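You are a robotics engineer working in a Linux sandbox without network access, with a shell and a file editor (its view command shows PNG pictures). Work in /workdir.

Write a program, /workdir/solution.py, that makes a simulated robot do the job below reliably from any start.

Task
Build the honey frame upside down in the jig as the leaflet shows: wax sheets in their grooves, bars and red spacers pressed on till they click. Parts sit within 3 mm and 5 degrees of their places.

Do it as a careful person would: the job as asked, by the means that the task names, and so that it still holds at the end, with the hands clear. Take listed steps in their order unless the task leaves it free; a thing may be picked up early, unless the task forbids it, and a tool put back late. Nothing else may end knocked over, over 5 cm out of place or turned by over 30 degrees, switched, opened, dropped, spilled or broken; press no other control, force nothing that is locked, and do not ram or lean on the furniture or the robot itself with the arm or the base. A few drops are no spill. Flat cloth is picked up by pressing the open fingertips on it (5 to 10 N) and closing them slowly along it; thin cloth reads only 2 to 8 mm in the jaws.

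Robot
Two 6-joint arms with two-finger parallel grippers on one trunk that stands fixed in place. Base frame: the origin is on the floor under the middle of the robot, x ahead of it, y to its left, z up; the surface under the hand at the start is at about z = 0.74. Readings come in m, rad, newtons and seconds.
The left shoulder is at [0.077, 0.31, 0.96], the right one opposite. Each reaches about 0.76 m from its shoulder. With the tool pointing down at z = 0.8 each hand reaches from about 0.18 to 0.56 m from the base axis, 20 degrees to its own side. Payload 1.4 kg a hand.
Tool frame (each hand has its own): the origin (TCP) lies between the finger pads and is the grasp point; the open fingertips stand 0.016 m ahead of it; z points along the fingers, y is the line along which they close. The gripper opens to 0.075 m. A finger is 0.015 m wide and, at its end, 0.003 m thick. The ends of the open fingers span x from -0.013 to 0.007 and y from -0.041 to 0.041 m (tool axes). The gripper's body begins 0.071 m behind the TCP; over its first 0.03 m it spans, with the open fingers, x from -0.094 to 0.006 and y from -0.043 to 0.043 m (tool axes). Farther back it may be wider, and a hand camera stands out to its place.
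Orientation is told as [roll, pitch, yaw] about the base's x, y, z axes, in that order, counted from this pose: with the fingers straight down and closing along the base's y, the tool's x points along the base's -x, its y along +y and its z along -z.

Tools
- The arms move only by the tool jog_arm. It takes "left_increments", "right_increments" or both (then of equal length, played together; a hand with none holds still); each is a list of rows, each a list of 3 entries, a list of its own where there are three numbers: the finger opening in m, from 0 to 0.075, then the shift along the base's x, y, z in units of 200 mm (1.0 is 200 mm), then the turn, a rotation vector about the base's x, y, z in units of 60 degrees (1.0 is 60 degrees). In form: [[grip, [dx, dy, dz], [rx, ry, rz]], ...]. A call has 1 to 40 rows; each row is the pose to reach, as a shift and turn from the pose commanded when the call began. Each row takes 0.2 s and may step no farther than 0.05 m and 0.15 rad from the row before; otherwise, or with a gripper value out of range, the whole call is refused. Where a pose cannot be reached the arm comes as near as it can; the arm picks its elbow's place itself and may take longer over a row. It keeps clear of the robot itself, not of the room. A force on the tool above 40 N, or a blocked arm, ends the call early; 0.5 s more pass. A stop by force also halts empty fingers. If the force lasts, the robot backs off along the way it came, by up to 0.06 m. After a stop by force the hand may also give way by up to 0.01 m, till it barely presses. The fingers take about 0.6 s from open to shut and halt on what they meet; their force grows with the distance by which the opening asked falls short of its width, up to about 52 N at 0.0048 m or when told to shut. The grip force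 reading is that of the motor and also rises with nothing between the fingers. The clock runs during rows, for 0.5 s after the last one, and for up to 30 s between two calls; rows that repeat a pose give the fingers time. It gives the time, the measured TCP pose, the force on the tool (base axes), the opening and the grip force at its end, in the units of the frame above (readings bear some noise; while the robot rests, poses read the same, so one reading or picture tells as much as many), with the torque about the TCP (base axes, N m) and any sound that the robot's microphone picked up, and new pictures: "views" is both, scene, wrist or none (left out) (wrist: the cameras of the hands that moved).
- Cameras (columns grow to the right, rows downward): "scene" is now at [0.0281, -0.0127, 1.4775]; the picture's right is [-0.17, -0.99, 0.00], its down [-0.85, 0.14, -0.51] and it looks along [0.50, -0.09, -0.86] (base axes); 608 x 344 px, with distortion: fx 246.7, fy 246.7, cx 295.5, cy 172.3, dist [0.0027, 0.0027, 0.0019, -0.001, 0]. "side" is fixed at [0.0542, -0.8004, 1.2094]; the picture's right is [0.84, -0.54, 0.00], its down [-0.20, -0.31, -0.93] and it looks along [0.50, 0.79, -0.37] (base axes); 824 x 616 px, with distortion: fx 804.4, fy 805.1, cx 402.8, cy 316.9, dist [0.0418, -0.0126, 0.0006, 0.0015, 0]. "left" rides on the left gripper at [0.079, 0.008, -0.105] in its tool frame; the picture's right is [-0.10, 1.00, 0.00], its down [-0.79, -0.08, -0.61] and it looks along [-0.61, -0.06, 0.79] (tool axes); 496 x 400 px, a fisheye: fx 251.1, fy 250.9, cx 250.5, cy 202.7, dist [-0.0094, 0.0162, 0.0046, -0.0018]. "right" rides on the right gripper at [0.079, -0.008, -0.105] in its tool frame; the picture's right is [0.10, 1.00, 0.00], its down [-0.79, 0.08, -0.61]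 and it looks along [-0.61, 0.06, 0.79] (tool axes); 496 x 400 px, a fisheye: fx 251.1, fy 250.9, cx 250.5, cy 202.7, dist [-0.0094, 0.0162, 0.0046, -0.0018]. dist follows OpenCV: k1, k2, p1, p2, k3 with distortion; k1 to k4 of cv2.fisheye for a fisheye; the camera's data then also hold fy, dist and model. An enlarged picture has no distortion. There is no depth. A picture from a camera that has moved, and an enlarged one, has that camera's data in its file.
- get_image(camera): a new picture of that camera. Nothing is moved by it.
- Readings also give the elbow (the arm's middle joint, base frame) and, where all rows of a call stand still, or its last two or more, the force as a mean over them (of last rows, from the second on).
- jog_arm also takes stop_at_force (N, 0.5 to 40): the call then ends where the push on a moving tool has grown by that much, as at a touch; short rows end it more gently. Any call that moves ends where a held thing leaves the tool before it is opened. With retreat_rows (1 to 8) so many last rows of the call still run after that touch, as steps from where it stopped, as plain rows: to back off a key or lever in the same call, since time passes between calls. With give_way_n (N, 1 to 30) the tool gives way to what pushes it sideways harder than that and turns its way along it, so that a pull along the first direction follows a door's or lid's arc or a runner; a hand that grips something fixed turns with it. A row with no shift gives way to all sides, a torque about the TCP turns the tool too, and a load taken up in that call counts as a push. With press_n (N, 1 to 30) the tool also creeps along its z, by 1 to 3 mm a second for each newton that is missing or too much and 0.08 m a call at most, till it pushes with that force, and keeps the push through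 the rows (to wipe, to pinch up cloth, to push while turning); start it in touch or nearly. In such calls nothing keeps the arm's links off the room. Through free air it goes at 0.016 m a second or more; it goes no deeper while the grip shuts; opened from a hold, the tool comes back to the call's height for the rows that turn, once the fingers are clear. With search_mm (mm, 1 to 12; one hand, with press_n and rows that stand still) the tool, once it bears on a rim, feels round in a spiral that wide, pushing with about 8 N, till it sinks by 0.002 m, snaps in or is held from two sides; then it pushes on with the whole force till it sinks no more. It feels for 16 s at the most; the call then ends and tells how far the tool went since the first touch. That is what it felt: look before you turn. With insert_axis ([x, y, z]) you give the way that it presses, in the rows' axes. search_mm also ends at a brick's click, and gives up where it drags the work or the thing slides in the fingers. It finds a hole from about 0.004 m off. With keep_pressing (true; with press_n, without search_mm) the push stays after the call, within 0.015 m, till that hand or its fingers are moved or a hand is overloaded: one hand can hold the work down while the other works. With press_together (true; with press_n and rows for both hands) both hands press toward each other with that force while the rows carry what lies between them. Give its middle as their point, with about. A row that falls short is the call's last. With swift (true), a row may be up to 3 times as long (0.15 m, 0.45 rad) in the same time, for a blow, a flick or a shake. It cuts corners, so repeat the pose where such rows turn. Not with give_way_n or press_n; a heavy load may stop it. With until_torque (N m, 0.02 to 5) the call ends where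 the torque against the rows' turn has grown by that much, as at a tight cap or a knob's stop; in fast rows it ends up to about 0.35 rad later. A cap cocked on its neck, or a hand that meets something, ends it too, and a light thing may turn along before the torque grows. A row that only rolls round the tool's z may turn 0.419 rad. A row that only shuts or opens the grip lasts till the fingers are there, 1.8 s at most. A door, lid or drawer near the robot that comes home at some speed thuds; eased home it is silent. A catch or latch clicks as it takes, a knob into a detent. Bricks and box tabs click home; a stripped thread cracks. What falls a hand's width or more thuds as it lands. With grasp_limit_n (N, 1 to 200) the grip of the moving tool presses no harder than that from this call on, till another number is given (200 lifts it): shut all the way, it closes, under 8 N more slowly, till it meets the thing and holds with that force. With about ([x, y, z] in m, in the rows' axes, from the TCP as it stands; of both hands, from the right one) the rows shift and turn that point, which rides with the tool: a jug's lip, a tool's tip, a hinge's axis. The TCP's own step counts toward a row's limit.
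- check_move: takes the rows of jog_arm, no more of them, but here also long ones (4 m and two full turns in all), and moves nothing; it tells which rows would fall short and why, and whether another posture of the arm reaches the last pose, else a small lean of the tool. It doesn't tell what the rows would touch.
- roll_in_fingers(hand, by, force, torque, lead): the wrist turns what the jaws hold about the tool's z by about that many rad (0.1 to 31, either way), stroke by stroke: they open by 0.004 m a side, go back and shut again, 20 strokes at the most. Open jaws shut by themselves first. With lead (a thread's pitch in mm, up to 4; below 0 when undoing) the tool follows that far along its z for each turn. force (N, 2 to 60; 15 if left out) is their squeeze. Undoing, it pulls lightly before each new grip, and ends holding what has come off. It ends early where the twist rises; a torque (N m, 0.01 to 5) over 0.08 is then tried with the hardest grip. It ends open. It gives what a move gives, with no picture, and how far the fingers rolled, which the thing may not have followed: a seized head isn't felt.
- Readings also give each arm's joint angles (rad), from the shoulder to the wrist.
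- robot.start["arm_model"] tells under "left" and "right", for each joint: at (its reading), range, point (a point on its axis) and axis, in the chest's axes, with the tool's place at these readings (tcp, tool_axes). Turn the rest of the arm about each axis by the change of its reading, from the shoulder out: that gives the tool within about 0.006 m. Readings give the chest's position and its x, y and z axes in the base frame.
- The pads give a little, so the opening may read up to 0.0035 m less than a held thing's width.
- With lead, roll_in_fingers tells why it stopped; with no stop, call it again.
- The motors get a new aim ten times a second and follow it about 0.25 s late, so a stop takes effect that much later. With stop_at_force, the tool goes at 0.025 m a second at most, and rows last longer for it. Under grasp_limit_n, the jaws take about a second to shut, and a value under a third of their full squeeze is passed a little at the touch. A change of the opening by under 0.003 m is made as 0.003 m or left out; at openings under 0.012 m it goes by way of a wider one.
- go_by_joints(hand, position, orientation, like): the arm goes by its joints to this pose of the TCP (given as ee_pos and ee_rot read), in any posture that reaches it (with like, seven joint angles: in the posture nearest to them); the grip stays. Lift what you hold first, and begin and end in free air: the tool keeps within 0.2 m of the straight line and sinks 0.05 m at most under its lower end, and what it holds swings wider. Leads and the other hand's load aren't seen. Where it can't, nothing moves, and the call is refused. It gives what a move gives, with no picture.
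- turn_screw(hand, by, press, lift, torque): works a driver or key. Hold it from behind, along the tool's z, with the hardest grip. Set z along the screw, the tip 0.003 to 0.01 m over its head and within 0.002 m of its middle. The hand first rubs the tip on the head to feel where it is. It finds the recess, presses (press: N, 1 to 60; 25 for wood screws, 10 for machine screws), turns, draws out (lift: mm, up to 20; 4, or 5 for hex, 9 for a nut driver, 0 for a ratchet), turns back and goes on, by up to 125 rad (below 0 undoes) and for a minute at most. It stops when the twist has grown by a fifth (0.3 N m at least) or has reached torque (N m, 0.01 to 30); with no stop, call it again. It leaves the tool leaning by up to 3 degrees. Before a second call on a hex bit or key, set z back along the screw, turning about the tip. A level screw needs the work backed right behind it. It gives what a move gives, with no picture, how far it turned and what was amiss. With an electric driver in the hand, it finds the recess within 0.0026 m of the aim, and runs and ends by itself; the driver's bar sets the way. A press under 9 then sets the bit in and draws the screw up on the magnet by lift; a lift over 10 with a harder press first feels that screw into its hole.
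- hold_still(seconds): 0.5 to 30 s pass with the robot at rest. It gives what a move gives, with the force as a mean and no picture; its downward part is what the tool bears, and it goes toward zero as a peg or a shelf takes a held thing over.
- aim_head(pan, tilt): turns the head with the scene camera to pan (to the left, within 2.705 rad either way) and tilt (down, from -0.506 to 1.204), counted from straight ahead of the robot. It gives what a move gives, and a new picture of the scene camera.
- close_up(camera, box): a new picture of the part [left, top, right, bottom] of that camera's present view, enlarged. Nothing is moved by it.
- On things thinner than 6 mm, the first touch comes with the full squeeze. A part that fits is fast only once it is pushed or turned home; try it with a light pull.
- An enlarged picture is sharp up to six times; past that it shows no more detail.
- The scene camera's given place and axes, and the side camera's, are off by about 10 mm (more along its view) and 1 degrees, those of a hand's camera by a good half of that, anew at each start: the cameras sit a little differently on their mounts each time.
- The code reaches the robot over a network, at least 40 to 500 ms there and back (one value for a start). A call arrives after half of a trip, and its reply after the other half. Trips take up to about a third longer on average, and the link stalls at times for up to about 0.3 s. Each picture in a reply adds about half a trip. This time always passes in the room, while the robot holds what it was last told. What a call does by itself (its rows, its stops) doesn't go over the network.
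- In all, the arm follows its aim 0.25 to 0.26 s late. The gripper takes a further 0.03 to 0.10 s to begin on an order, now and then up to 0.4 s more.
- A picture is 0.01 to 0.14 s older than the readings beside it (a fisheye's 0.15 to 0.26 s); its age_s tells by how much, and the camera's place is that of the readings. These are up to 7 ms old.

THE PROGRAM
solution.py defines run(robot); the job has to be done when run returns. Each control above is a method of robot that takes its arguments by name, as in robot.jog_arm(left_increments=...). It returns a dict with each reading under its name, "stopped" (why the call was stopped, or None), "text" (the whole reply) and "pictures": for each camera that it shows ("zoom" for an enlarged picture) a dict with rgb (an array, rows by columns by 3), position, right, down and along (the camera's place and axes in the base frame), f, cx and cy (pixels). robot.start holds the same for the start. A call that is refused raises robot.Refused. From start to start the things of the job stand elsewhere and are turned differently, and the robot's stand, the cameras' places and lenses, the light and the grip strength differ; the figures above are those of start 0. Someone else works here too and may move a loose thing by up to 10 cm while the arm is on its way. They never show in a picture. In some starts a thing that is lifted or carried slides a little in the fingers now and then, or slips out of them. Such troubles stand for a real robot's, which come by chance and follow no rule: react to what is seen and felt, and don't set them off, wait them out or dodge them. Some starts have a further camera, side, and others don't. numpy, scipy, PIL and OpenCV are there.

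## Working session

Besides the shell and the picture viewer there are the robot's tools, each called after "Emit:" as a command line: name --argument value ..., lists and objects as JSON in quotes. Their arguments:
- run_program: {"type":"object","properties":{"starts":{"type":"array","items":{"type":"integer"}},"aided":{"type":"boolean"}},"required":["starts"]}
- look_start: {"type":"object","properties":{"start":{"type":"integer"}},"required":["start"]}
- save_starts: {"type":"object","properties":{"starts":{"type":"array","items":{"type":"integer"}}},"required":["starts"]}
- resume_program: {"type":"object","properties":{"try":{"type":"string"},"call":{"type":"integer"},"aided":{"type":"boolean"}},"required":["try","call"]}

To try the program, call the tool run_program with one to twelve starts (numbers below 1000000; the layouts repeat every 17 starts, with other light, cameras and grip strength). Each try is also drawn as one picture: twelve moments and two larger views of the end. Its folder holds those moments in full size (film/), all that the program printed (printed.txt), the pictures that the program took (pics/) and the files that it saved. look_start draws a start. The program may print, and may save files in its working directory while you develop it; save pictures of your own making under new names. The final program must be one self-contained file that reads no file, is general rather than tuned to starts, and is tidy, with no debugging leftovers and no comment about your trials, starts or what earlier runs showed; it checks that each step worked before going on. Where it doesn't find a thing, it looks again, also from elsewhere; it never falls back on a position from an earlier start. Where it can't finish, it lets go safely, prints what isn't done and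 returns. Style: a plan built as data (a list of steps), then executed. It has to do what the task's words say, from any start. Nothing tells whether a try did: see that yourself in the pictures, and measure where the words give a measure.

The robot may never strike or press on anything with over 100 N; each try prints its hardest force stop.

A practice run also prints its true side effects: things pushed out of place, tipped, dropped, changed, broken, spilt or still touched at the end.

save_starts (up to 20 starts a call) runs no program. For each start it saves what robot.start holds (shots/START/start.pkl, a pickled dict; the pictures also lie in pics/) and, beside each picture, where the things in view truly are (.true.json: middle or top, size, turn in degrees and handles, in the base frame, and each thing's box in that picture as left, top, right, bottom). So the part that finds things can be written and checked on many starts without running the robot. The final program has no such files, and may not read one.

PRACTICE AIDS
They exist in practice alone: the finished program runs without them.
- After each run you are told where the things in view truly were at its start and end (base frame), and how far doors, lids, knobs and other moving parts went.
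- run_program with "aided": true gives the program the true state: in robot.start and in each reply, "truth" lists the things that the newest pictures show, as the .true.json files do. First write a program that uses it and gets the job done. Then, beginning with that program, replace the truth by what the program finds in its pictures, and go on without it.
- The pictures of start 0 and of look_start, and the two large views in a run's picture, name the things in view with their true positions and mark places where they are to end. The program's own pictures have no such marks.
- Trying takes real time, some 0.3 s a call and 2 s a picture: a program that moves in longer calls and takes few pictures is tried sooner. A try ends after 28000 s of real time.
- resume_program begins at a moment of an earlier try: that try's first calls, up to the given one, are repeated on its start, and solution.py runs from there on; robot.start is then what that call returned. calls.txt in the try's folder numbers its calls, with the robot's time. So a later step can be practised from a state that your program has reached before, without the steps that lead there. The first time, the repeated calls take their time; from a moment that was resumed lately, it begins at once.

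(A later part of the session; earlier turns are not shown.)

```bash
cd /workdir; cat src/i_hold.py src/j_work.py
```

```text
# ---------------------------------------------------------------- choosing how to hold a part

@dataclass(eq=False)
class Berth:
    """A pose in which a part lies or is to lie, and how high it has to be lifted to be free there."""
    T: np.ndarray
    entry: float
    final: bool = False
    aloft: bool = False          # it goes from one hand to the other here
    taker: np.ndarray = None     # the room which that other hand needs


@dataclass(eq=False)
class Hold:
    arm: Arm
    tool: np.ndarray     # the tool's pose in the part's frame
    width: float         # 0 if the shut fingers only push on it
    cost: float


def gape(width):
    """How far the fingers are open as they go for a hold of that width."""
    return width + 0.022 if width else 0.0


DETOUR = 1.1    # the price of changing the hold on the way
REGRIP = 1.2    # the price of having to take hold anew to press a part home
REPEAT = 0.5    # the price of going for a part in a way that has been tried before


class Holds:
    """Many ways to hold a part that lies at T, as tool poses in its frame, with a width and a price for each.

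    The pads may meet it askew; once lifted it lies flat against them, and the tool has the settled pose.
    """

    def __init__(self, part, T, skewed=True):
        up, options = T[2, :3], []
        skews = [(0, 0)] + skewed * {RED: [(twist, 0) for twist in both_ways(10, 20)], SIDE: [], WAX: []}.get(
            part.kind, [(0, skew) for skew in both_ways(6, 11, 15, 18, 21, 24, 27)])
        angles = np.array([(*skew, lean) for skew in skews for lean in range(-95, 96, 5)]) * DEG
        for (point, axis, width), sign in itertools.product(part.kind.holds, BOTH):
            if abs(axis @ up) > 0.5:
                continue
            close = sign * axis
            down = unit(close * (close @ up) - up)
            tools, settled = np.tile(pose(vec(*point) * MM), (2, len(angles), 1, 1))
            for poses, turns in ((tools, angles), (settled, angles * Z)):
                poses[:, :3, :3] = np.c_[np.cross(close, down), close, down] @ Rotation.from_euler("ZXY", turns).as_matrix()
            tips = np.array([(x, y * (width / 2 + 2), 16 - PAD / MM, 1000) for x in (-4.1, 7) for y in BOTH]) * MM
            rise = np.maximum(TABLE_Z + 1.5 * MM - ((T @ tools)[:, 2] @ tips.T).min(1), 0)[:, None] * up
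            tools[:, :3, 3] += rise
            settled[:, :3, 3] += rise
            options.append((tools @ pose(-Z * PAD), settled @ pose(-Z * PAD), np.full(len(angles), width * MM),
                            1.5 * np.abs(angles[:, :2]).sum(1) + 12 * angles[:, 1] ** 4 + 0.1 * angles[:, 2] ** 2))
        self.tools, self.settled, self.widths, self.prices = map(np.concatenate, zip(*options))
        self.pads = (self.tools @ (0, 0, PAD, 1))[:, :3]

    def reach(self, arm, source, berth):
        """For each hold, the price of reaching it at the source and at the berth."""
        return (tightness(arm, source.T @ self.tools, source),
                np.min([tightness(arm, berth.T @ twin @ self.settled, berth) for twin in TWINS], axis=0))


class Pokes:
    """Many ways to set the shut fingertips on a point of a part's top, in the form of Holds."""

    def __init__(self, point):
        self.tools = aimed(point, range(0, 360, 20), (5, 15, 25, 35), range(0, 360, 20), 0.0) @ place(-1.5, 0, -16)
        self.tools[:, 2, 3] += np.abs(self.tools[:, 2, :2]) @ vec(5.5, 2.8) * MM
        self.settled, self.widths, self.prices = self.tools, np.zeros(len(self.tools)), 1 + self.tools[:, 2, 2]


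def holds_between(part, source, berth):
    if source.aloft:
        holds = Holds(part, berth.T, skewed=False)
        holds.prices += 4 * (part.bounds[1][2] - holds.pads[:, 2])
    else:
        holds = Holds(part, source.T)
    holds.prices += 2 * np.linalg.norm(np.cross(holds.pads - part.centre, source.T[2, :3]), axis=1)
    return holds


def tightness(arm, T, berth):
    """The price of tool poses for being near the joints' ends, in a berth and above it; fine work needs more room."""
    least = np.minimum(slack(arm.joints(T)), slack(arm.joints(shifted(T, Z * (berth.entry + 0.012)))))
    lack = np.maximum((0.27 if berth.final or berth.aloft else 0.17) - least, 0)
    return np.where(least < 0.03, np.inf, 16 * lack ** 2 + 6 * np.maximum(lack - 0.11, 0))


def nearness(free):
    return np.inf if free < 4 * MM else 60 * max(0.009 - free, 0)


def crowding(arm, room, T, opening):
    """The price of a tool pose for being near things."""
    return nearness(arm.clearance(room, arm.joints(T), opening, enough=0.02, grace=8 * MM))


def weakness(arm, T, point, newtons):
    """The price of pushing down at a point with the tool at T, which the soft wrist joints may not manage."""
    effort = newtons / arm.might(arm.joints(T), point)
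    return 0.35 * effort + 5 * max(effort - 0.85, 0)


def letting_go(arm, room, part, tool, width, berth):
    """The price of the best way to bring a part so held into a berth, and the pose in which it is then let go."""
    best = np.inf, None
    for twin in TWINS:
        end = berth.T @ twin
        price = tightness(arm, end @ tool, berth)
        if berth.final and part.kind.presses and price < best[0]:
            price += min(weakness(arm, end @ tool, apply(end @ tool, Z * PAD), part.kind.newtons), REGRIP)
        if berth.taker is not None and price < best[0]:
            price += nearness(apart(hand_balls(end @ tool, width + 0.014), berth.taker) - 0.012)
        for short in np.arange(0, 0.071 if part.kind is WAX and berth.final else 0.001, 0.01):
            if price + 8 * short < best[0]:
                cost = price + 8 * short + crowding(arm, room, shifted(end @ tool, Z * short), width + 0.012)
                best = min(best, (cost, shifted(end, Z * short)), key=lambda option: option[0])
    return best


def cheapest(cell, arms, part, T, holds, bounds, sequel, limit=np.inf):
    """The hold on a part at T that costs least with what follows.

    bounds(arm) gives the cost of reaching each hold, and one that its sequel cannot beat.
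    """
    itself, best = Room([Body("part", part.pieces)]), None
    for arm in arms:
        room, (first, least) = cell.room(arm, without=[part], alone=True), bounds(arm)
        first = first + holds.prices
        for k in np.argsort(first + least)[:800]:
            tool, width = holds.tools[k], holds.widths[k]
            if first[k] + least[k] >= limit:
                break
            if itself.clearance(np.c_[apply(tool, HAND_BALLS[:, :3]), HAND_BALLS[:, 3]], floor=-np.inf) < 0.012:
                continue
            cost = first[k] + crowding(arm, room, T @ tool, gape(width)) + REPEAT * sum(
                taker is arm and np.linalg.norm(gap(U, T @ tool) * (1, 1, 1, 0.05, 0.05, 0.05)) < 0.018 for taker, U in part.tried)
            cost += sequel(arm, holds.settled[k], width) if cost + least[k] < limit else np.inf
            if cost < limit:
                best, limit = Hold(arm, tool, width, cost), cost
    return best


def hold_to_carry(cell, arms, part, source, berth, limit=np.inf):
    """The best hold by which one of the arms takes the part from the source (None: its hand) to the berth, or None."""
    rooms = {arm: cell.room(arm, without=[part], alone=True) for arm in arms}
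    for room in rooms.values():
        room.balls = None

    def sequel(arm, tool, width):
        return letting_go(arm, rooms[arm], part, tool, width, berth)[0]

    if source is None:
        arm = cell.holder(part)
        cost = sequel(arm, inverse(arm.grip), arm.width) if arm in arms else np.inf
        return Hold(arm, inverse(arm.grip), arm.width, cost) if cost < limit else None
    holds = holds_between(part, source, berth)
    return cheapest(cell, arms, part, source.T, holds, lambda arm: holds.reach(arm, source, berth), sequel, limit)


def hold_to_press(cell, part, point, poke):
    """The best way to push a point of the part down, holding it or with shut fingers, or None."""
    holds, seat = Pokes(point) if poke else Holds(part, part.T, skewed=False), Berth(part.T, 0.01, final=True)
    if not poke:
        holds.prices += 12 * np.linalg.norm((holds.pads - point)[:, :2], axis=1)
    return cheapest(cell, cell.arms, part, part.T, holds,
                    lambda arm: (tightness(arm, part.T @ holds.tools, seat), np.zeros(len(holds.tools))),
                    lambda arm, tool, width: 2 * weakness(arm, part.T @ tool, apply(part.T @ tool, Z * PAD), part.kind.newtons))


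def where_it_lies(cell, part):
    room = Room([cell.bench] + [other for other in cell.parts if other is not part])
    free = (rise for rise in np.arange(0.008, 0.14, 0.004) if room.clearance(part.balls(shifted(part.T, Z * rise))) > 3 * MM)
    return Berth(part.T, next(free, 0.14))


def stops_for(cell, part):
    """Berths on the free table in front of the jig, and in the air above it."""
    room, stops = Room([cell.bench] + [other for other in cell.parts if other is not part]), []
    for x, y, yaw in itertools.product((-90, -130), range(-300, 301, 60), {RED: range(0, 180, 30), TOP: (0,), BOTTOM: (0,)}.get(part.kind, ())):
        T = cell.bench.T @ place(x, y, 0) @ pose(R=turn(Z * yaw * DEG))
        if room.clearance(part.balls(T), floor=-np.inf) > 0.035 and cell.table.bare(apply(T, part.rim)):
            stops.append(Berth(T, 0.004))
    attitudes = [turn(Z * yaw * DEG) @ turn(lean * 30 * DEG) for yaw in range(0, 180, 45)
                 for lean in (0 * X, *both_ways(X, Y))] * (part.kind in (SIDE, WAX))
    for middle, R in itertools.product([vec(0.34, y, z) for y in (-0.07, 0, 0.07) for z in (0.87, 0.93)], attitudes):
        T = pose(middle - R @ part.centre, R)
        if room.clearance(part.balls(T)) > 0.03:
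            stops.append(Berth(T, 0.0, aloft=True))
    return stops


def least_costs(cell, part, source, berth):
    """For each arm, a cost that no hold from source to berth can beat."""
    if source is None:
        return np.array([0 if arm.held is part else np.inf for arm in cell.arms])
    holds = holds_between(part, source, berth)
    return np.array([(holds.prices + sum(holds.reach(arm, source, berth))).min() for arm in cell.arms])


def next_leg(cell, part, source, seat):
    """Where to take the part next on its way to its seat, and by which hold; it changes hands between if that helps."""
    hold = hold_to_carry(cell, cell.arms, part, source, seat)
    best, limit, relays = (seat, hold), hold.cost - DETOUR if hold else 6.0, []
    for stop in stops_for(cell, part) if limit > 0 else ():
        first, onward = least_costs(cell, part, source, stop), least_costs(cell, part, stop, seat)
        relays += [(first[i] + onward[j], first[i], stop, cell.arms[i], cell.arms[j])
                   for i, j in itertools.product((0, 1), (0, 1)) if i != j or not stop.aloft]
    for rank, (least, least_first, stop, giver, taker) in enumerate(sorted(relays, key=lambda option: option[0])):
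        if least + (0.02 * rank if best[1] else 0) >= limit:
            break
        onward = hold_to_carry(cell, [taker], part, stop, seat, limit - least_first)
        if onward and stop.aloft:
            stop = Berth(stop.T, 0.0, aloft=True, taker=hand_balls(stop.T @ onward.tool, gape(onward.width)))
        first = onward and hold_to_carry(cell, [giver], part, source, stop, limit - onward.cost)
        if first:
            best, limit = (stop, first), first.cost + onward.cost - 0.15
    if best[1] is None and source is None:
        return refuge(cell, part)
    if best[1] is None:
        raise Trouble(f"no hand can bring the {part.name} to its place")
    return best


def refuge(cell, part):
    """Where a part that is in the hand can best be left, with that hold: where it was taken, or on the table."""
    berths = [part.source] * (part.source is not None) + [stop for stop in stops_for(cell, part) if not stop.aloft]
    options = [(berth, hold_to_carry(cell, cell.arms, part, None, berth)) for berth in berths]
    if not any(hold for _, hold in options):
        raise Trouble(f"the {part.name} cannot be set down as it is held")
    return min(options, key=lambda option: option[1].cost if option[1] else np.inf)


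# ---------------------------------------------------------------- handling parts

class Hands(Cell):
    """Takes parts up, sets them down and presses them home."""

    def expect(self, part, cameras, basis):
        """Looks at a part, which counts as lost if it is not there, and tells how well it was found."""
        rating = self.watch(part, cameras, basis)
        if not rating:
            part.lost = not (self.holder(part) or part.seated)
            part.mirages += [part.T] * part.lost
            raise Trouble(f"the {part.name} is not seen where it should be")
        return rating

    def expect_held(self, arm, cameras, wide=1.0, settling=np.zeros(3)):
        if not arm.holding():
            raise Trouble(f"the {arm.held.name} has left the fingers")
        self.expect(arm.held, cameras, np.c_[turned(arm.T, doubt((2, 0.8, 2), (1, 2, 1)) * wide), np.r_[0, 0, 0, settling]])

    def way_out(self, arm, part, T):
        """The best straight shift that takes the open hand from pose T clear of the part."""
        itself, room, best = Room([part]), self.room(arm, without=[part], alone=True), (-np.inf, None)
        for way in (Z, unit(Z - T[:3, 2]), -T[:3, 2], unit(Z - 0.4 * T[:3, 2]), unit(Z + 0.3 * T[:3, 2])):
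            far = 0.025
            while far < 0.15 and itself.clearance(hand_balls(shifted(T, way * far), 0.0)) < 0.014:
                far += 0.005
            path = np.array([shifted(T, way * d) for d in np.linspace(0.005, far, 6)])
            qs = arm.joints(path)
            free = np.array([min(arm.clearance(room, q, arm.opening, enough=0.015, grace=8 * MM),
                                 itself.clearance(hand_balls(U, arm.opening), floor=-np.inf) + 5 * MM) for q, U in zip(qs, path)])
            merit = free.min() + free.mean() - 0.1 * far + 0.3 * min(slack(qs).min() - 0.05, 0)
            best = max(best, (merit, way * far), key=lambda option: option[0])
        return best[1]

    def approach(self, part, hold):
        """Takes the hand to just before a hold by sight; gives the tool's pose in that hold."""
        arm = hold.arm
        part.tried.append((arm, part.T @ hold.tool))
        arm.opening = gape(hold.width)
        back = self.way_out(arm, part, part.T @ hold.tool)
        self.go(arm, shifted(part.T @ hold.tool, back))
        for mm in (3, 1, 1):
            if self.expect(part, [arm, self.head], self.doubt_about(part, mm)) < 0.45 and part.kind is RED and not part.seated:
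                self.find(part, arm, arm.enlarged((90, 40, 410, 330)), [part.T])
            hover = shifted(part.T @ hold.tool, back)
            miss = arm.miss(hover)
            if miss > 0.025 or np.linalg.norm(gap(arm.T, hover)[3:]) > 20 * DEG:
                raise Trouble(f"the {part.name} has been moved")
            if miss > 3 * MM:
                arm.steady(hover, 3 * MM, 2)
            if miss < 8 * MM:
                break
        return part.T @ hold.tool

    def grasp(self, part, hold):
        arm, T = hold.arm, self.approach(part, hold)
        grounded = part.kind is not RED and hand_balls(T, hold.width)[:, 2].min() < TABLE_Z + 4 * MM
        near = shifted(T, Z * 4 * MM * grounded)
        arm.slide(near, 0.03)
        arm.steady(near, 1.5 * MM, 4, 0.2 if grounded else 0.6)
        if arm.miss(near) > 4 * MM:
            raise Trouble(f"the hand does not get to the {part.name}")
        if grounded:    # the fingertips rest on the table as they shut, to get as much of a low bar as they can
            for arm.opening in (hold.width + 0.014, hold.width + 0.008):
                arm.slide(T, force=-4.5 * Z, tremor=1.0, linger=7)
        arm.set_opening(0.0, grasp_limit_n=40)
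        if not max(hold.width - 0.004, 0.6 * MM) < arm.width < hold.width + 0.006:
            raise Trouble(f"the {part.name} is not between the fingers")
        arm.held, arm.grip, arm.clasp = part, inverse(arm.T) @ part.T, arm.width

    def let_go(self, arm):
        """Opens the hand and draws it away from what is nearest."""
        part = arm.held or min(self.parts, key=lambda near: Room([near]).distances(arm.T[None, :3, 3]).min())
        arm.held = None
        arm.set_opening(min(max(arm.width + 0.014, arm.opening), WIDE_OPEN))
        arm.withdraw(self.way_out(arm, part, arm.T))

    def bring(self, arm, T, speed=0.008, point=(0, 0, 0), **options):
        """Slides the held part to pose T."""
        arm.slide(T @ inverse(arm.grip), speed, point=apply(T, point), **options)

    def lift(self, arm, entry):
        """Lifts the held part free, upon which it tends to lie flat against the pads; sets it back if it hangs by an edge."""
        part = arm.held
        part.source = Berth(part.T, entry)
        arm.withdraw(Z * (entry + 0.012))
        normal = arm.grip[:3, np.abs(arm.grip[1, :3]).argmax()]
        settling = np.cross(normal * np.sign(normal[1]), Y)
        arm.grip = screw(np.r_[0, 0, 0, 0.75 * settling], Z * PAD) @ arm.grip
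        arm.arrange()
        self.expect_held(arm, [arm, self.head], 1.5, 0.3 * arm.T[:3, :3] @ settling)
        if arm.purchase() < 2.5 * MM and len(part.tried) < 3:
            self.sink(arm, part.source.T, entry)
            self.let_go(arm)
            raise Trouble(f"the {part.name} has slid in the fingers")

    def end_pose(self, arm, berth):
        end = letting_go(arm, self.room(arm, alone=True), arm.held, inverse(arm.grip), arm.width, berth)[1]
        if end is None:
            raise Trouble(f"the {arm.held.name} cannot be brought there as it is held")
        return end

    def hand_over(self, giver, meeting, seat):
        """Passes the held part to the other hand, which takes it as the seat needs."""
        part = giver.held
        self.go(giver, self.end_pose(giver, meeting) @ inverse(giver.grip))
        self.expect_held(giver, [giver, self.head])
        hold = hold_to_carry(self, [self.other(giver)], part, Berth(part.T, 0.0, aloft=True), seat)
        if hold is None:
            raise Trouble(f"the other hand cannot take the {part.name} over")
        self.grasp(part, hold)
        self.let_go(giver)
        self.expect_held(hold.arm, [*self.arms, self.head])

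    def line_up(self, arm, target, cameras, tolerance):
        """Brings the held part to the target pose by sight."""
        for wide in (1.0, 0.3, 0.3, 0.3):
            self.expect_held(arm, cameras, wide)
            miss = arm.miss(target @ inverse(arm.grip))
            if miss < tolerance:
                break
            arm.steady(target @ inverse(arm.grip), tolerance)
            if miss < 2 * tolerance and wide < 1:
                break

    def sink(self, arm, end, entry):
        """Feels the held part down towards the pose end, pushing a little where it sticks; gives the height left."""
        height, newtons = arm.held.T[2, 3] - end[2, 3], 0.0
        while height > 1.0 * MM and newtons < 3 and not arm.held.snapped:
            step = min(0.02 if 0.022 < height < entry - 0.026 else 0.007, height)
            goal = shifted(end, Z * (height - step))
            self.bring(arm, goal, 0.008 + step / 3, tremor=0.7, force=-newtons * Z, linger=4)
            height, before = arm.held.T[2, 3] - end[2, 3], height
            if before - height < 0.3 * step:
                astray = arm.held.kind is WAX and arm.miss(goal @ inverse(arm.grip), 0) > 3.5 * MM
                newtons += 1.2 if height > 2.5 * MM and not astray else 3
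        return height

    def put(self, arm, berth):
        """Brings the held part into a berth and keeps hold of it; gives the cameras that look on."""
        part, end = arm.held, self.end_pose(arm, berth)
        entry = berth.entry - (end - berth.T)[2, 3]
        hover = leaning = shifted(end, Z * (entry + 0.005))
        notched, tight = part.kind is SIDE and berth.final, berth.final or part.kind in (SIDE, WAX)
        if notched:
            wall = self.bench.T[:3, 1] * (1 if apply(inverse(self.bench.T), end[:3, 3])[1] < -0.05 else -1)
            leaning = screw(np.r_[0, 0, 0, np.cross(Z, wall) * 4 * DEG], hover[:3, 3] + wall * 4.5 * MM) @ hover
            hover = shifted(leaning, -wall * 3 * MM)
        self.go(arm, shifted(hover, Z * 0.012) @ inverse(arm.grip))
        points = apply(shifted(end, Z * entry), part.feet)
        if part.long:    # the other hand looks at the half on its own side
            points = np.vstack([points[(points - points.mean(0))[:, 1] * arm.side < 0], points.mean(0)])
        cameras, other = [arm, self.head], self.other(arm)
        for attempt, aside in enumerate(np.outer((0, 0, 0, 1.5, -1.5), end[:3, 0] * MM)):
            if tight and attempt % 2 == 0 and self.bring_eye(other, points, 0.13, (end @ inverse(arm.grip))[:3, 1], attempt > 0):
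                cameras = [other, arm, self.head]
            self.line_up(arm, shifted(hover, aside), cameras, (part.kind.play if tight else 4) * MM)
            if notched:
                self.bring(arm, shifted(hover, aside - Z * 0.007), tremor=0.5)
                self.bring(arm, shifted(leaning, aside - Z * 0.009), tremor=0.7, force=0.7 * wall - Z, linger=6)
            if self.sink(arm, shifted(end, aside), entry) < (4 if tight else 12) * MM or part.snapped:
                return cameras
            self.bring(arm, shifted(hover, Z * 0.004), 0.02, tremor=0.5)
        raise Trouble(f"the {part.name} does not go in")

    def press(self, arm, part, clicks):
        """Pushes down on the part, harder and harder, till that many joints have clicked in all."""
        T, point, before = arm.T, apply(arm.T, Z * PAD), self.clicks()
        most = min(arm.might(arm.q, point), part.kind.newtons + 8)
        with contextlib.suppress(Blocked):
            for newtons, tremor in [(newtons, 0.4) for newtons in (7, *np.arange(13, most - 1.5, 4), most)] + [(most, 1.0)]:
                if self.clicks() < clicks:
                    arm.slide(T, 0.008, tremor, -Z * newtons, point, linger=3)
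        part.snapped |= self.clicks() > before
        arm.slide(T, 0.008, point=point, linger=4)

    def press_again(self, part, seat, clicks):
        """Goes for a part at its seat anew, in one way after another, till that many joints have clicked in all."""
        for point, poke in [(point, True) for point in part.kind.pokes] + [(point, False) for point in part.kind.presses]:
            hold = self.clicks() < clicks and hold_to_press(self, part, vec(*point) * MM, poke)
            if hold and poke:
                arm, T = hold.arm, self.approach(part, hold)
                arm.slide(shifted(T, Z * 5 * MM), 0.03)
                arm.steady(shifted(T, Z * 5 * MM), 1.5 * MM)
                arm.slide(T, tremor=0.7, force=-2 * Z, linger=4)
                self.press(arm, part, clicks)
                arm.withdraw(self.way_out(arm, part, arm.T))
            elif hold:
                self.grasp(part, hold)
                self.expect_held(hold.arm, [hold.arm, self.head], 0.5)
                self.sink(hold.arm, part.nearest_twin(seat.T), seat.entry)
                self.press(hold.arm, part, clicks)
                self.let_go(hold.arm)

    def clicks(self):
        return sum(arm.clicks for arm in self.arms)
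```

```bash
cd /workdir; cat src/k_plan.py dev/lib.py dev/hooks.py dev/rec.py
```

```text
# ---------------------------------------------------------------- the job

@dataclass(frozen=True)
class Step:
    title: str
    kind: Kind
    seat: tuple    # of the middle of the part's underside, in mm from that of the jig


PLAN = [
    Step("lay the top bar in the jig, groove up", TOP, (0, 0, 20)),
    Step("press on the right side bar", SIDE, (0, -173.5, 20)),
    Step("press on the middle side bar", SIDE, (0, 0, 20)),
    Step("press on the left side bar", SIDE, (0, 173.5, 20)),
    Step("slide the left wax sheet into its grooves", WAX, (0, 86.9, 32)),
    Step("slide the right wax sheet into its grooves", WAX, (0, -86.9, 32)),
    Step("press on the bottom bar", BOTTOM, (0, 0, 150)),
    Step("press on the left spacer", RED, (0, 190.3, 20.4)),
    Step("press on the right spacer", RED, (0, -190.3, 20.4)),
]
SETBACKS = 24    # how often things may go wrong before the robot gives up


class Builder(Hands):
    """Carries out the steps of a plan, checks each, and takes stock when something goes wrong."""

    def __init__(self, robot):
        super().__init__(robot)
        self.done, self.silent = {}, []    # the part of each step done; the steps that ended without their click

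    def seat(self, step):
        return Berth(self.bench.T @ place(*step.seat), step.kind.entry * MM, final=True)

    def clicks_due(self, *more):
        return sum(bool(step.kind.presses) for step in [*self.done, *more])

    def choose(self, kind, seat):
        """The part to use: one in the hand or at the seat already, else the handiest; a lost one is looked for."""
        part = min((part for part in self.parts if part.kind is kind and not part.seated),
                   key=lambda part: (not self.holder(part), part.off(seat.T)[0] > 0.03, part.lost,
                                     np.linalg.norm(part.middle() - seat.T[:3, 3] + X * 0.2)))
        if part.lost:
            self.seek(part, seat)
        return part

    def seek(self, part, seat):
        """Looks all over for a lost part, at first only for a clear sight of it."""
        likely = ([part.T] + [shifted(seat.T, Z * rise) for rise in np.arange(0, seat.entry, 0.02)]
                  + [self.bench.T @ T for kind, T in RACKED if kind is part.kind])
        for least in (0.55, 0.35):
            if any(self.find(part, camera, view, likely, least) for camera, view in self.outlooks(part.middle())):
                return
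            part.mirages.clear()
        raise Trouble(f"a {part.name} is nowhere to be seen")

    def deliver(self, part, seat):
        """Takes the part to its seat, by way of the table or the other hand if need be; gives the cameras that look on."""
        for _ in range(4):
            source = None if self.holder(part) else where_it_lies(self, part)
            berth, hold = next_leg(self, part, source, seat)
            if source:
                self.grasp(part, hold)
                self.lift(hold.arm, source.entry)
            if berth.aloft:
                self.hand_over(hold.arm, berth, seat)
                berth = seat
            cameras = self.put(self.holder(part), berth)
            if berth is seat:
                return cameras
            self.let_go(hold.arm)
            part.T = part.nearest_twin(berth.T)
            self.expect(part, cameras, self.doubt_about(part, 3))
        raise Trouble(f"the {part.name} cannot be brought to its place")

    def carry_out(self, step):
        """Puts a part in its place and presses it home; its click tells that it sits, else it is checked by sight."""
        seat, cameras, clicks = self.seat(step), [self.head], self.clicks_due(step)
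        part, pressed = self.choose(step.kind, seat), bool(step.kind.presses)
        if not part.snapped and (pressed or self.holder(part) or not part.near(seat.T, 3)):
            cameras = self.deliver(part, seat)
            if pressed:
                self.press(self.holder(part), part, clicks)
        if self.holder(part):
            self.let_go(self.holder(part))
        part.T = part.nearest_twin(seat.T)
        if not pressed or self.clicks() < clicks:
            self.expect(part, cameras, doubt(1.5, 1))
            if not part.near(seat.T, 6 if pressed else 3):
                part.snapped = False
                raise Trouble(f"the {part.name} does not sit in its place")
            self.press_again(part, seat, clicks)
        if pressed and not part.snapped and self.silent.count(step) < 2:
            self.silent.append(step)
            raise Trouble(f"the {part.name} has not clicked")
        if step.kind is not WAX:
            part.T = part.nearest_twin(seat.T)
        part.seated, self.done[step] = True, part
        print("done:", step.title)
        self.mend(part.middle())

    def mend(self, spot):
        """Presses home what has not clicked or was heard to come apart, beginning near the spot."""
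        for step, part in sorted(self.done.items(), key=lambda made: (made[1].snapped, np.linalg.norm(made[1].middle() - spot))):
            if step.kind.presses and self.clicks() < self.clicks_due():
                self.press_again(part, self.seat(step), self.clicks_due())
                part.T = part.nearest_twin(self.seat(step).T)

    def clear_hands(self):
        """Notes what has left the fingers, and gets the empty hands out of the way."""
        for arm in self.arms:
            arm.set_opening(arm.opening)
            if arm.held and not arm.holding():
                part, arm.held = arm.held, None
                part.lost = not part.seated
                part.T = shifted(part.T, Z * (TABLE_Z - apply(part.T, part.rim)[:, 2].min()) * part.lost)
            if arm.held and (arm.held.seated or arm.held.snapped):
                self.let_go(arm)
            if not arm.held and not self.parked(arm):
                if arm.clearance(self.room(arm, alone=True), arm.q) < 0.01:
                    self.let_go(arm)
                self.park(arm)

    def inspect(self):
        """Takes back the steps whose parts are seen to have left their places; what is joined cannot have."""
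        for step, part in list(self.done.items()):
            if part.snapped and self.clicks() >= self.clicks_due() or part.kind is TOP and self.clicks():
                continue
            T = part.T
            if not self.watch(part, [self.head], doubt(1.5, 1)):
                self.find(part, self.head, self.table_view(), [T])
            if part.near(self.seat(step).T, 7):
                part.T = T
            else:
                part.seated = part.snapped = False
                del self.done[step]
                print("undone:", step.title)

    def stand_down(self):
        """Leaves what is still held where it is safe, and takes the hands away."""
        for arm in self.arms:
            with contextlib.suppress(Trouble):
                if arm.held and arm.holding():
                    self.put(arm, refuge(self, arm.held)[0])
            with contextlib.suppress(Trouble):
                if arm.held:
                    self.sink(arm, shifted(arm.held.T, Z * (TABLE_Z - apply(arm.held.T, arm.held.rim)[:, 2].min())), 0)
                    self.let_go(arm)
        with contextlib.suppress(Trouble):
            self.clear_hands()

    def execute(self, plan):
        for _ in range(SETBACKS):
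            try:
                if self.table is None:
                    self.survey()
                self.clear_hands()
                if not any(arm.held for arm in self.arms):
                    self.inspect()
                if len(self.done) == len(plan):
                    self.mend(self.bench.T[:3, 3])
                    break
                for step in plan:
                    if step not in self.done:
                        self.carry_out(step)
            except (Trouble, self.robot.Refused) as trouble:
                print("setback:", trouble)
        self.stand_down()
        for step in plan:
            if step not in self.done:
                print("NOT DONE:", step.title)
        if self.clicks() < self.clicks_due():
            print(f"NOT DONE: {self.clicks_due() - self.clicks()} of the pressed parts did not click home")


def run(robot):
    Builder(robot).execute(PLAN)
import sys,pickle,time,glob,json
for _f in sorted(glob.glob('/workdir/src/[a-y]_*.py')): exec(compile(open(_f).read(),_f,'exec'))
np.set_printoptions(precision=2,suppress=True,linewidth=170)
def draw(v,groups,scale=2,gain=1.2):
    im=cv2.resize(np.clip(v.rgb*gain,0,255).astype(np.uint8),None,fx=scale,fy=scale,interpolation=cv2.INTER_CUBIC)
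    for g in groups:
        if g.view is not v: continue
        uv=v.project(apply(g.body.T,g.local))[0]; m=g.matches(1.2).max(1)/g.worth if hasattr(g,'quality') else np.zeros(len(uv))
        for u,k in zip(uv,m):
            cv2.circle(im,tuple(np.rint(((u+0.5)*scale-0.5)*16).astype(int)),18,(0,60,255) if k>0.4 else (255,0,60),-1,cv2.LINE_AA,4)
    return im
def tile(ims,n,out):
    h=max(i.shape[0] for i in ims); w=max(i.shape[1] for i in ims); W=np.zeros((h*((len(ims)+n-1)//n),w*n,3),np.uint8)
    for k,i in enumerate(ims): W[(k//n)*h:(k//n)*h+i.shape[0],(k%n)*w:(k%n)*w+i.shape[1]]=i
    cv2.imwrite(out,W[...,::-1])
def read_pose(r,h): return pose(r[h+'_ee_pos'],Rotation.from_euler('xyz',r[h+'_ee_rot']).as_matrix()@DOWN)
def true_things(s):
    seen={}
    for f in glob.glob(f'/workdir/shots/{s%17}/pics/*.true.json'):
        for th in json.load(open(f))['things']: seen[(th['name'],tuple(th['centre']))]=th
    return [seen[k] for k in sorted(seen)]
def true_world(s):
    th=true_things(s); y0=min(t['centre'][1] for t in th if t['name']=='side bar')-0.285
    B=[Body('bench',BENCH,pose((.465,y0,.74)))]
    for t in th:
        sh={'frame spacer':SPACER,'grooved top bar':TOP_BAR,'side bar':SIDE_BAR,'thin bottom bar':BOTTOM_BAR,'wax foundation sheet':SHEET}.get(t['name'])
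        if sh: B.append(Body(t['name'],sh,pose((*t['centre'][:2],t['foot_top_z'][0]),turn(Z*(t['yaw']+90)*DEG))))
    return B
# development-only instrumentation, exec'd after lib.py inside a try
import os,builtins,traceback
LOG=open('log.txt','w',buffering=1); COUNT=[0]; CLOCK=[0]; LAST=[None]; TRUTH=[None]; SAVE=[True]; GROUPS=[[]]
def note(*a): builtins.print(f'{CLOCK[0]:6.1f}',*a,file=LOG)
CELL_=[None]
def print(*a):
    if a[0]=='setback:' and CELL_[0].bench: pickle.dump(dump(CELL_[0]),open(f'setback{CLOCK[0]:.0f}.pkl','wb'))
    note('PRINT',*a)
    if a[0]!='done:': builtins.print(f'{CLOCK[0]:.0f}',*[str(x)[:110] for x in a])
SC=np.array([1e3]*3+[180/np.pi]*3)
def A(v,p=1): return np.array2string(np.asarray(v),precision=p,suppress_small=True,max_line_width=200).replace('  ',' ').replace('  ',' ').replace('[ ','[')
def snap(groups,views=None):
    views=views or list(dict.fromkeys(g.view for g in groups))
    if views:
        COUNT[0]+=1; ims=[draw(v,groups,1,1.15) for v in views]
        W=np.zeros((max(i.shape[0] for i in ims),sum(i.shape[1] for i in ims),3),np.uint8); x=0
        for i in ims: W[:i.shape[0],x:x+i.shape[1]]=i; x+=i.shape[1]
        cv2.imwrite(f'v{COUNT[0]:03d}.jpg',W[...,::-1],[1,85])
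    return f'v{COUNT[0]:03d}'
def wrap(cls,name,after=None,before=None):
    glob_=isinstance(cls,dict); f=cls[name] if glob_ else getattr(cls,name)
    def g(*a,**k):
        b=before(*a,**k) if before else None
        r=f(*a,**k)
        if after: after(r,b,*a,**k)
        return r
    if glob_: cls[name]=g
    else: setattr(cls,name,g)
def inb(cell,T): return A(gap(np.eye(4),inverse(cell.bench.T)@T)*SC)
def share(groups):
    n=sum(g.matches(1.2).max(1).sum() for g in groups); w=sum(g.worth.sum() for g in groups); return f'{n/max(w,1):.2f}/{w:.0f}'
RATED=[]
def fit_a(g,b,views,targets,*a,**k):
    FITS[0]+=1; LASTFIT[0]=(g,views,targets); c=CELL_[0]; t=targets[0]
    if len(targets)==1 and isinstance(t,Part) and t not in c.parts and agreement(g,t)>0.3: RATED.append(f"{agreement(g,t):.2f}/{evidence(g):.0f}@{(apply(inverse(c.bench.T),t.middle())*1e3).round().astype(int).tolist()}u{t.T[2,2]:.0f}".replace(' ',''))
LASTFIT=[None]; GUESSES=[]
FITS=[0]; wrap(globals(),'fit',fit_a)
def guess_a(r,b,c,*a):
    g,views,targets=LASTFIT[0]
    GUESSES.append((r.odds,g,{t:agreement(g,t) for t in targets if isinstance(t,Part)},{v:share([x for x in g if x.view is v and not (isinstance(x.body,Part) and not x.body.seated)]) for v in views},{t:share([x for x in g if x.body is t]) for t in targets},r.strays))
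wrap(Cell,'guess',guess_a)
def vdump(v): return {k_:(cv2.imencode('.png',v_)[1] if k_=='rgb' else v_) for k_,v_ in v.__dict__.items() if k_!='smooth'}
def dump(c):
    cams={}
    for cam in [c.head]+c.arms:
        d={k:v for k,v in cam.__dict__.items() if k not in('robot','whole','fingers','palm','links','held')}
        d['whole']={k:v for k,v in cam.whole.__dict__.items() if k not in('smooth','rgb')}; h=getattr(cam,'held',None); d['held']=c.parts.index(h) if h in c.parts else None; cams[cam.name]=d
    return dict(cams=cams,parts=[(p.kind.name,p.T,p.seated) for p in c.parts],lost=[p.lost for p in c.parts],bench=c.bench.T,backdrop=[b.T for b in c.backdrop if b.name=='backdrop'],truth=TRUTH[0],clock=CLOCK[0])
def look_b(c,shots,doubts,**k):
    FITS[0]=0; GUESSES.clear()
    return ([cam.eye() for cam,v in shots],{p:p.T.copy() for p in doubts},time.process_time(),SAVE[0] and pickle.dumps(dict(dump(c),shots=[(cam.name,vdump(v)) for cam,v in shots if v],doubts=[(c.parts.index(p),b) for p,b in doubts.items() if p in c.parts])))
def look_a(found,b,c,shots,doubts,**k):
    t=time.process_time()-b[2]
    if not GUESSES: return
    GROUPS[:]=max(GUESSES,key=lambda g:g[0])[1:]; groups=GROUPS[0]
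    n=snap(groups,[v for cam,v in shots if v])
    s=' '.join(f"{cam.name[0]}:{GROUPS[2].get(v)} d{np.linalg.norm(gap(e,cam.eye())[:3])*1e3:.1f}" for (cam,v),e in zip(shots,b[0]) if v)
    note(n,s,*[f"| {p.name} {'' if p in found else 'NOT '}{GROUPS[1].get(p,0):.2f} {GROUPS[3].get(p)} {inb(c,p.T)} mv{np.linalg.norm(gap(T,p.T)[:3])*1e3:.1f}" for p,T in b[1].items()],f'f{FITS[0]} t{t:.1f}',*[f'stray {k.name} {v}' for k,v in GROUPS[4].items()])
    if SAVE[0]: open(f'{n}.pkl','wb').write(b[3])
wrap(Cell,'look',look_a,look_b)
wrap(Cell,'find_lens',lambda g,b,c,arm: note('lens',arm.name,A(gap(b,arm.lens)*SC)),lambda c,arm:arm.lens.copy())
wrap(Cell,'find_bench',lambda ok,b,c,v: note(snap(LASTFIT[0][0]),'bench',ok and f'{agreement(LASTFIT[0][0],c.bench):.2f}',ok and A(gap(np.eye(4),c.bench.T)*SC)))
wrap(Cell,'find',lambda ok,b,c,p,cam,view,*a,**k: note('find',p.name,cam.name,snap([],[view]) if b[2] else '',ok and inb(c,p.T),ok and truth(c,p),'|',*RATED,f't{time.process_time()-b[1]:.0f}'),lambda c,*a:(RATED.clear(),time.process_time(),c.table is not None))
def route_a(w,b,c,arm,goal,*a,**k):
    t=time.process_time()-b
    if w is None or t>2.5: note('route',arm.name,None if w is None else len(w),f't{t:.1f}')
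wrap(Cell,'route',route_a,lambda *a,**k:time.process_time())
def read_a(r,b,arm,reply):
    CLOCK[0]=reply['clock']; LAST[0]=reply
    for line in reply['text'].split('\n'):
        if not line.startswith(('left_','right_','clock','chest','head pan','left joints','right joints','truth','picture','stops so far')) and line.strip(): note('   >>',line[:260])
wrap(Arm,'read',read_a)
def g6(a,b): return A(gap(a,b)*SC)
def st(arm): return f"w{arm.width*1e3:.1f} F{A(arm.force)}"
wrap(Arm,'steady',lambda r,b,a,T,*k,**kw: note('  steady',a.name[0],g6(T,a.T),f'miss{a.miss(T)*1e3:.1f}',st(a),f'{CLOCK[0]-b:.0f}s'),lambda *a,**k:CLOCK[0])
wrap(Arm,'slide',lambda r,b,a,T,*k,**kw: (a.held and 'point' in kw) or note('  slide',a.name[0],g6(T,a.T),f'miss{a.miss(T)*1e3:.1f}',st(a),*([f'push {-k[2][2]:.0f}'] if len(k)>2 else [])))
wrap(Arm,'travel',lambda r,b,a,qs,*k,**kw: note('  travel',a.name[0],len(qs),A(qs[-1],2),A((a.q-qs[-1])*1e3,0),st(a)))
wrap(Arm,'set_opening',lambda r,b,a,o,**kw: note('  jaws',a.name[0],f'{o*1e3:.0f}',st(a),LAST[0][a.name+'_grip_force']))
KINDS={'frame spacer':RED,'grooved top bar':TOP,'side bar':SIDE,'thin bottom bar':BOTTOM,'wax foundation sheet':WAX}
def truth(cell,part):
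    """true pose of the thing nearest to part, in the bench frame (aided runs)"""
    th=[t for t in (TRUTH[0] or []) if KINDS.get(t['name']) is part.kind]
    if not th: return ''
    y0=round((cell.bench.T[1,3]+0.03)/0.05)*0.05-0.03; c=apply(inverse(cell.bench.T),part.middle())
    t=min(th,key=lambda t:np.linalg.norm(np.array(t['centre'])-(0.465,y0,.74)-c))
    return f"TRUE {A((np.array(t['centre'])-(0.465,y0,.74))*1e3)} yaw {t['yaw']} tilt {t['tilt']} est {A(c*1e3)}"
class Tap:
    def __init__(s,r): s._r=r; s.start=r.start; s.Refused=r.Refused; s.n=0
    def __getattr__(s,n):
        f=getattr(s._r,n)
        def g(**k):
            r=f(**k); s.n+=1
            if r.get('truth'): TRUTH[0]=r['truth']['things'] if isinstance(r['truth'],dict) else r['truth']
            return r
        return g
def desc(h,p):
    if not h: return 'NONE'
    T=p.T@h.tool; return f"{h.arm.name[0]}{h.cost:.2f}@{(apply(h.tool,Z*.01)*1e3).round().astype(int).tolist()} w{h.width*1e3:.0f} t{np.degrees(np.arccos(-T[2,2])):.0f} k{np.degrees(np.arcsin(abs(T[2,1]))):.0f}".replace(', ',',')
def lag(a):
    g=gap(chain(a.side,a.q)[0],chain(a.side,a.aim)[0]); return f'{np.linalg.norm(g[:3]):.3f} {np.linalg.norm(g[3:]):.2f}'
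wrap(Hands,'bring',lambda r,b,c,arm,T,*a,**k: note('    part',inb(c,arm.held.T),A(k['force']) if 'force' in k else '',st(arm),*(['lag',lag(arm)] if np.linalg.norm(k.get('force',0))>5 else [])))
for _n in ('grasp','lift','put','press','let_go','hand_over'):
    wrap(Hands,_n,(lambda n:lambda r,b,c,*a,**k: note('==',n,'done',f'clicks {c.clicks()}' if n=='press' else f'purchase {a[0].purchase()*1e3:.1f}' if n in('lift','put') else '',truth(c,b) if b else ''))(_n),lambda c,x,*a,**k: x if isinstance(x,Part) else x.held)
wrap(globals(),'next_leg',lambda r,b,c,p,src,seat: note('#####',p.name,'SEAT' if r[0] is seat else 'via',inb(c,r[0].T),desc(r[1],p),f't{time.process_time()-b:.1f}'),lambda *a:time.process_time())
wrap(globals(),'hold_to_press',lambda h,b,c,p,pt,poke: note('### press',p.name,A(pt*1e3),'poke'*poke,desc(h,p)))
wrap(Cell,'__init__',lambda r,b,c,robot: CELL_.__setitem__(0,c))
_run=run
LAYOUT=[None]; SETUP=[lambda s:None]
def run(robot):
    for k in range(17):
        if np.allclose(pickle.load(open(f'/workdir/shots/{k}/start.pkl','rb'))['right_ee_pos'],robot.start['right_ee_pos'],atol=0.004): LAYOUT[0]=k
    note('layout',LAYOUT[0]); SETUP[0](LAYOUT[0])
    try: _run(Tap(robot))
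    except BaseException: note(traceback.format_exc()); raise
    finally: note('END cpu',round(time.process_time()))
exec(open('/workdir/dev/lib.py').read())
KN={k.name:k for k in (TOP,SIDE,WAX,BOTTOM,RED)}
class _Fake: start=pickle.load(open('/workdir/shots/0/start.pkl','rb'))
class _Bare:
    def bare(s,p): return True
def vload(vd):
    v=View.__new__(View); v.__dict__.update(vd)
    if 'rgb' in vd: v.rgb=cv2.imdecode(v.rgb,1); v.smooth=cv2.GaussianBlur(v.rgb.astype(np.float32),(0,0),0.8)
    return v
def load(f):
    """cell, shots, doubts, raw"""
    d=pickle.load(open(f,'rb')); c=Builder(_Fake); c.bench=Body('bench',BENCH,d['bench'],False); c.table=_Bare()
    c.backdrop=[Body("backdrop",[box((0,100),(0,30),(-50,290),"unknown")],T) for T in d['backdrop']]+[Body('wall',WALL,c.bench.T)]
    for n,T,seated in d['parts']: p=Part(KN[n],T); p.seated=seated; c.parts.append(p)
    cams={x.name:x for x in [c.head]+c.arms}
    for n,cd in d['cams'].items():
        cams[n].__dict__.update(cd); cams[n].whole=vload(cd['whole']); cams[n].held=None if cd['held'] is None else c.parts[cd['held']]
    for a in c.arms: a.arrange()
    for a in c.arms: a.__dict__.setdefault('sag',np.zeros(6))
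    return c,[(cams[n],vload(vd)) for n,vd in d.get('shots',())],{c.parts[i]:b for i,b in d.get('doubts',())},d
```

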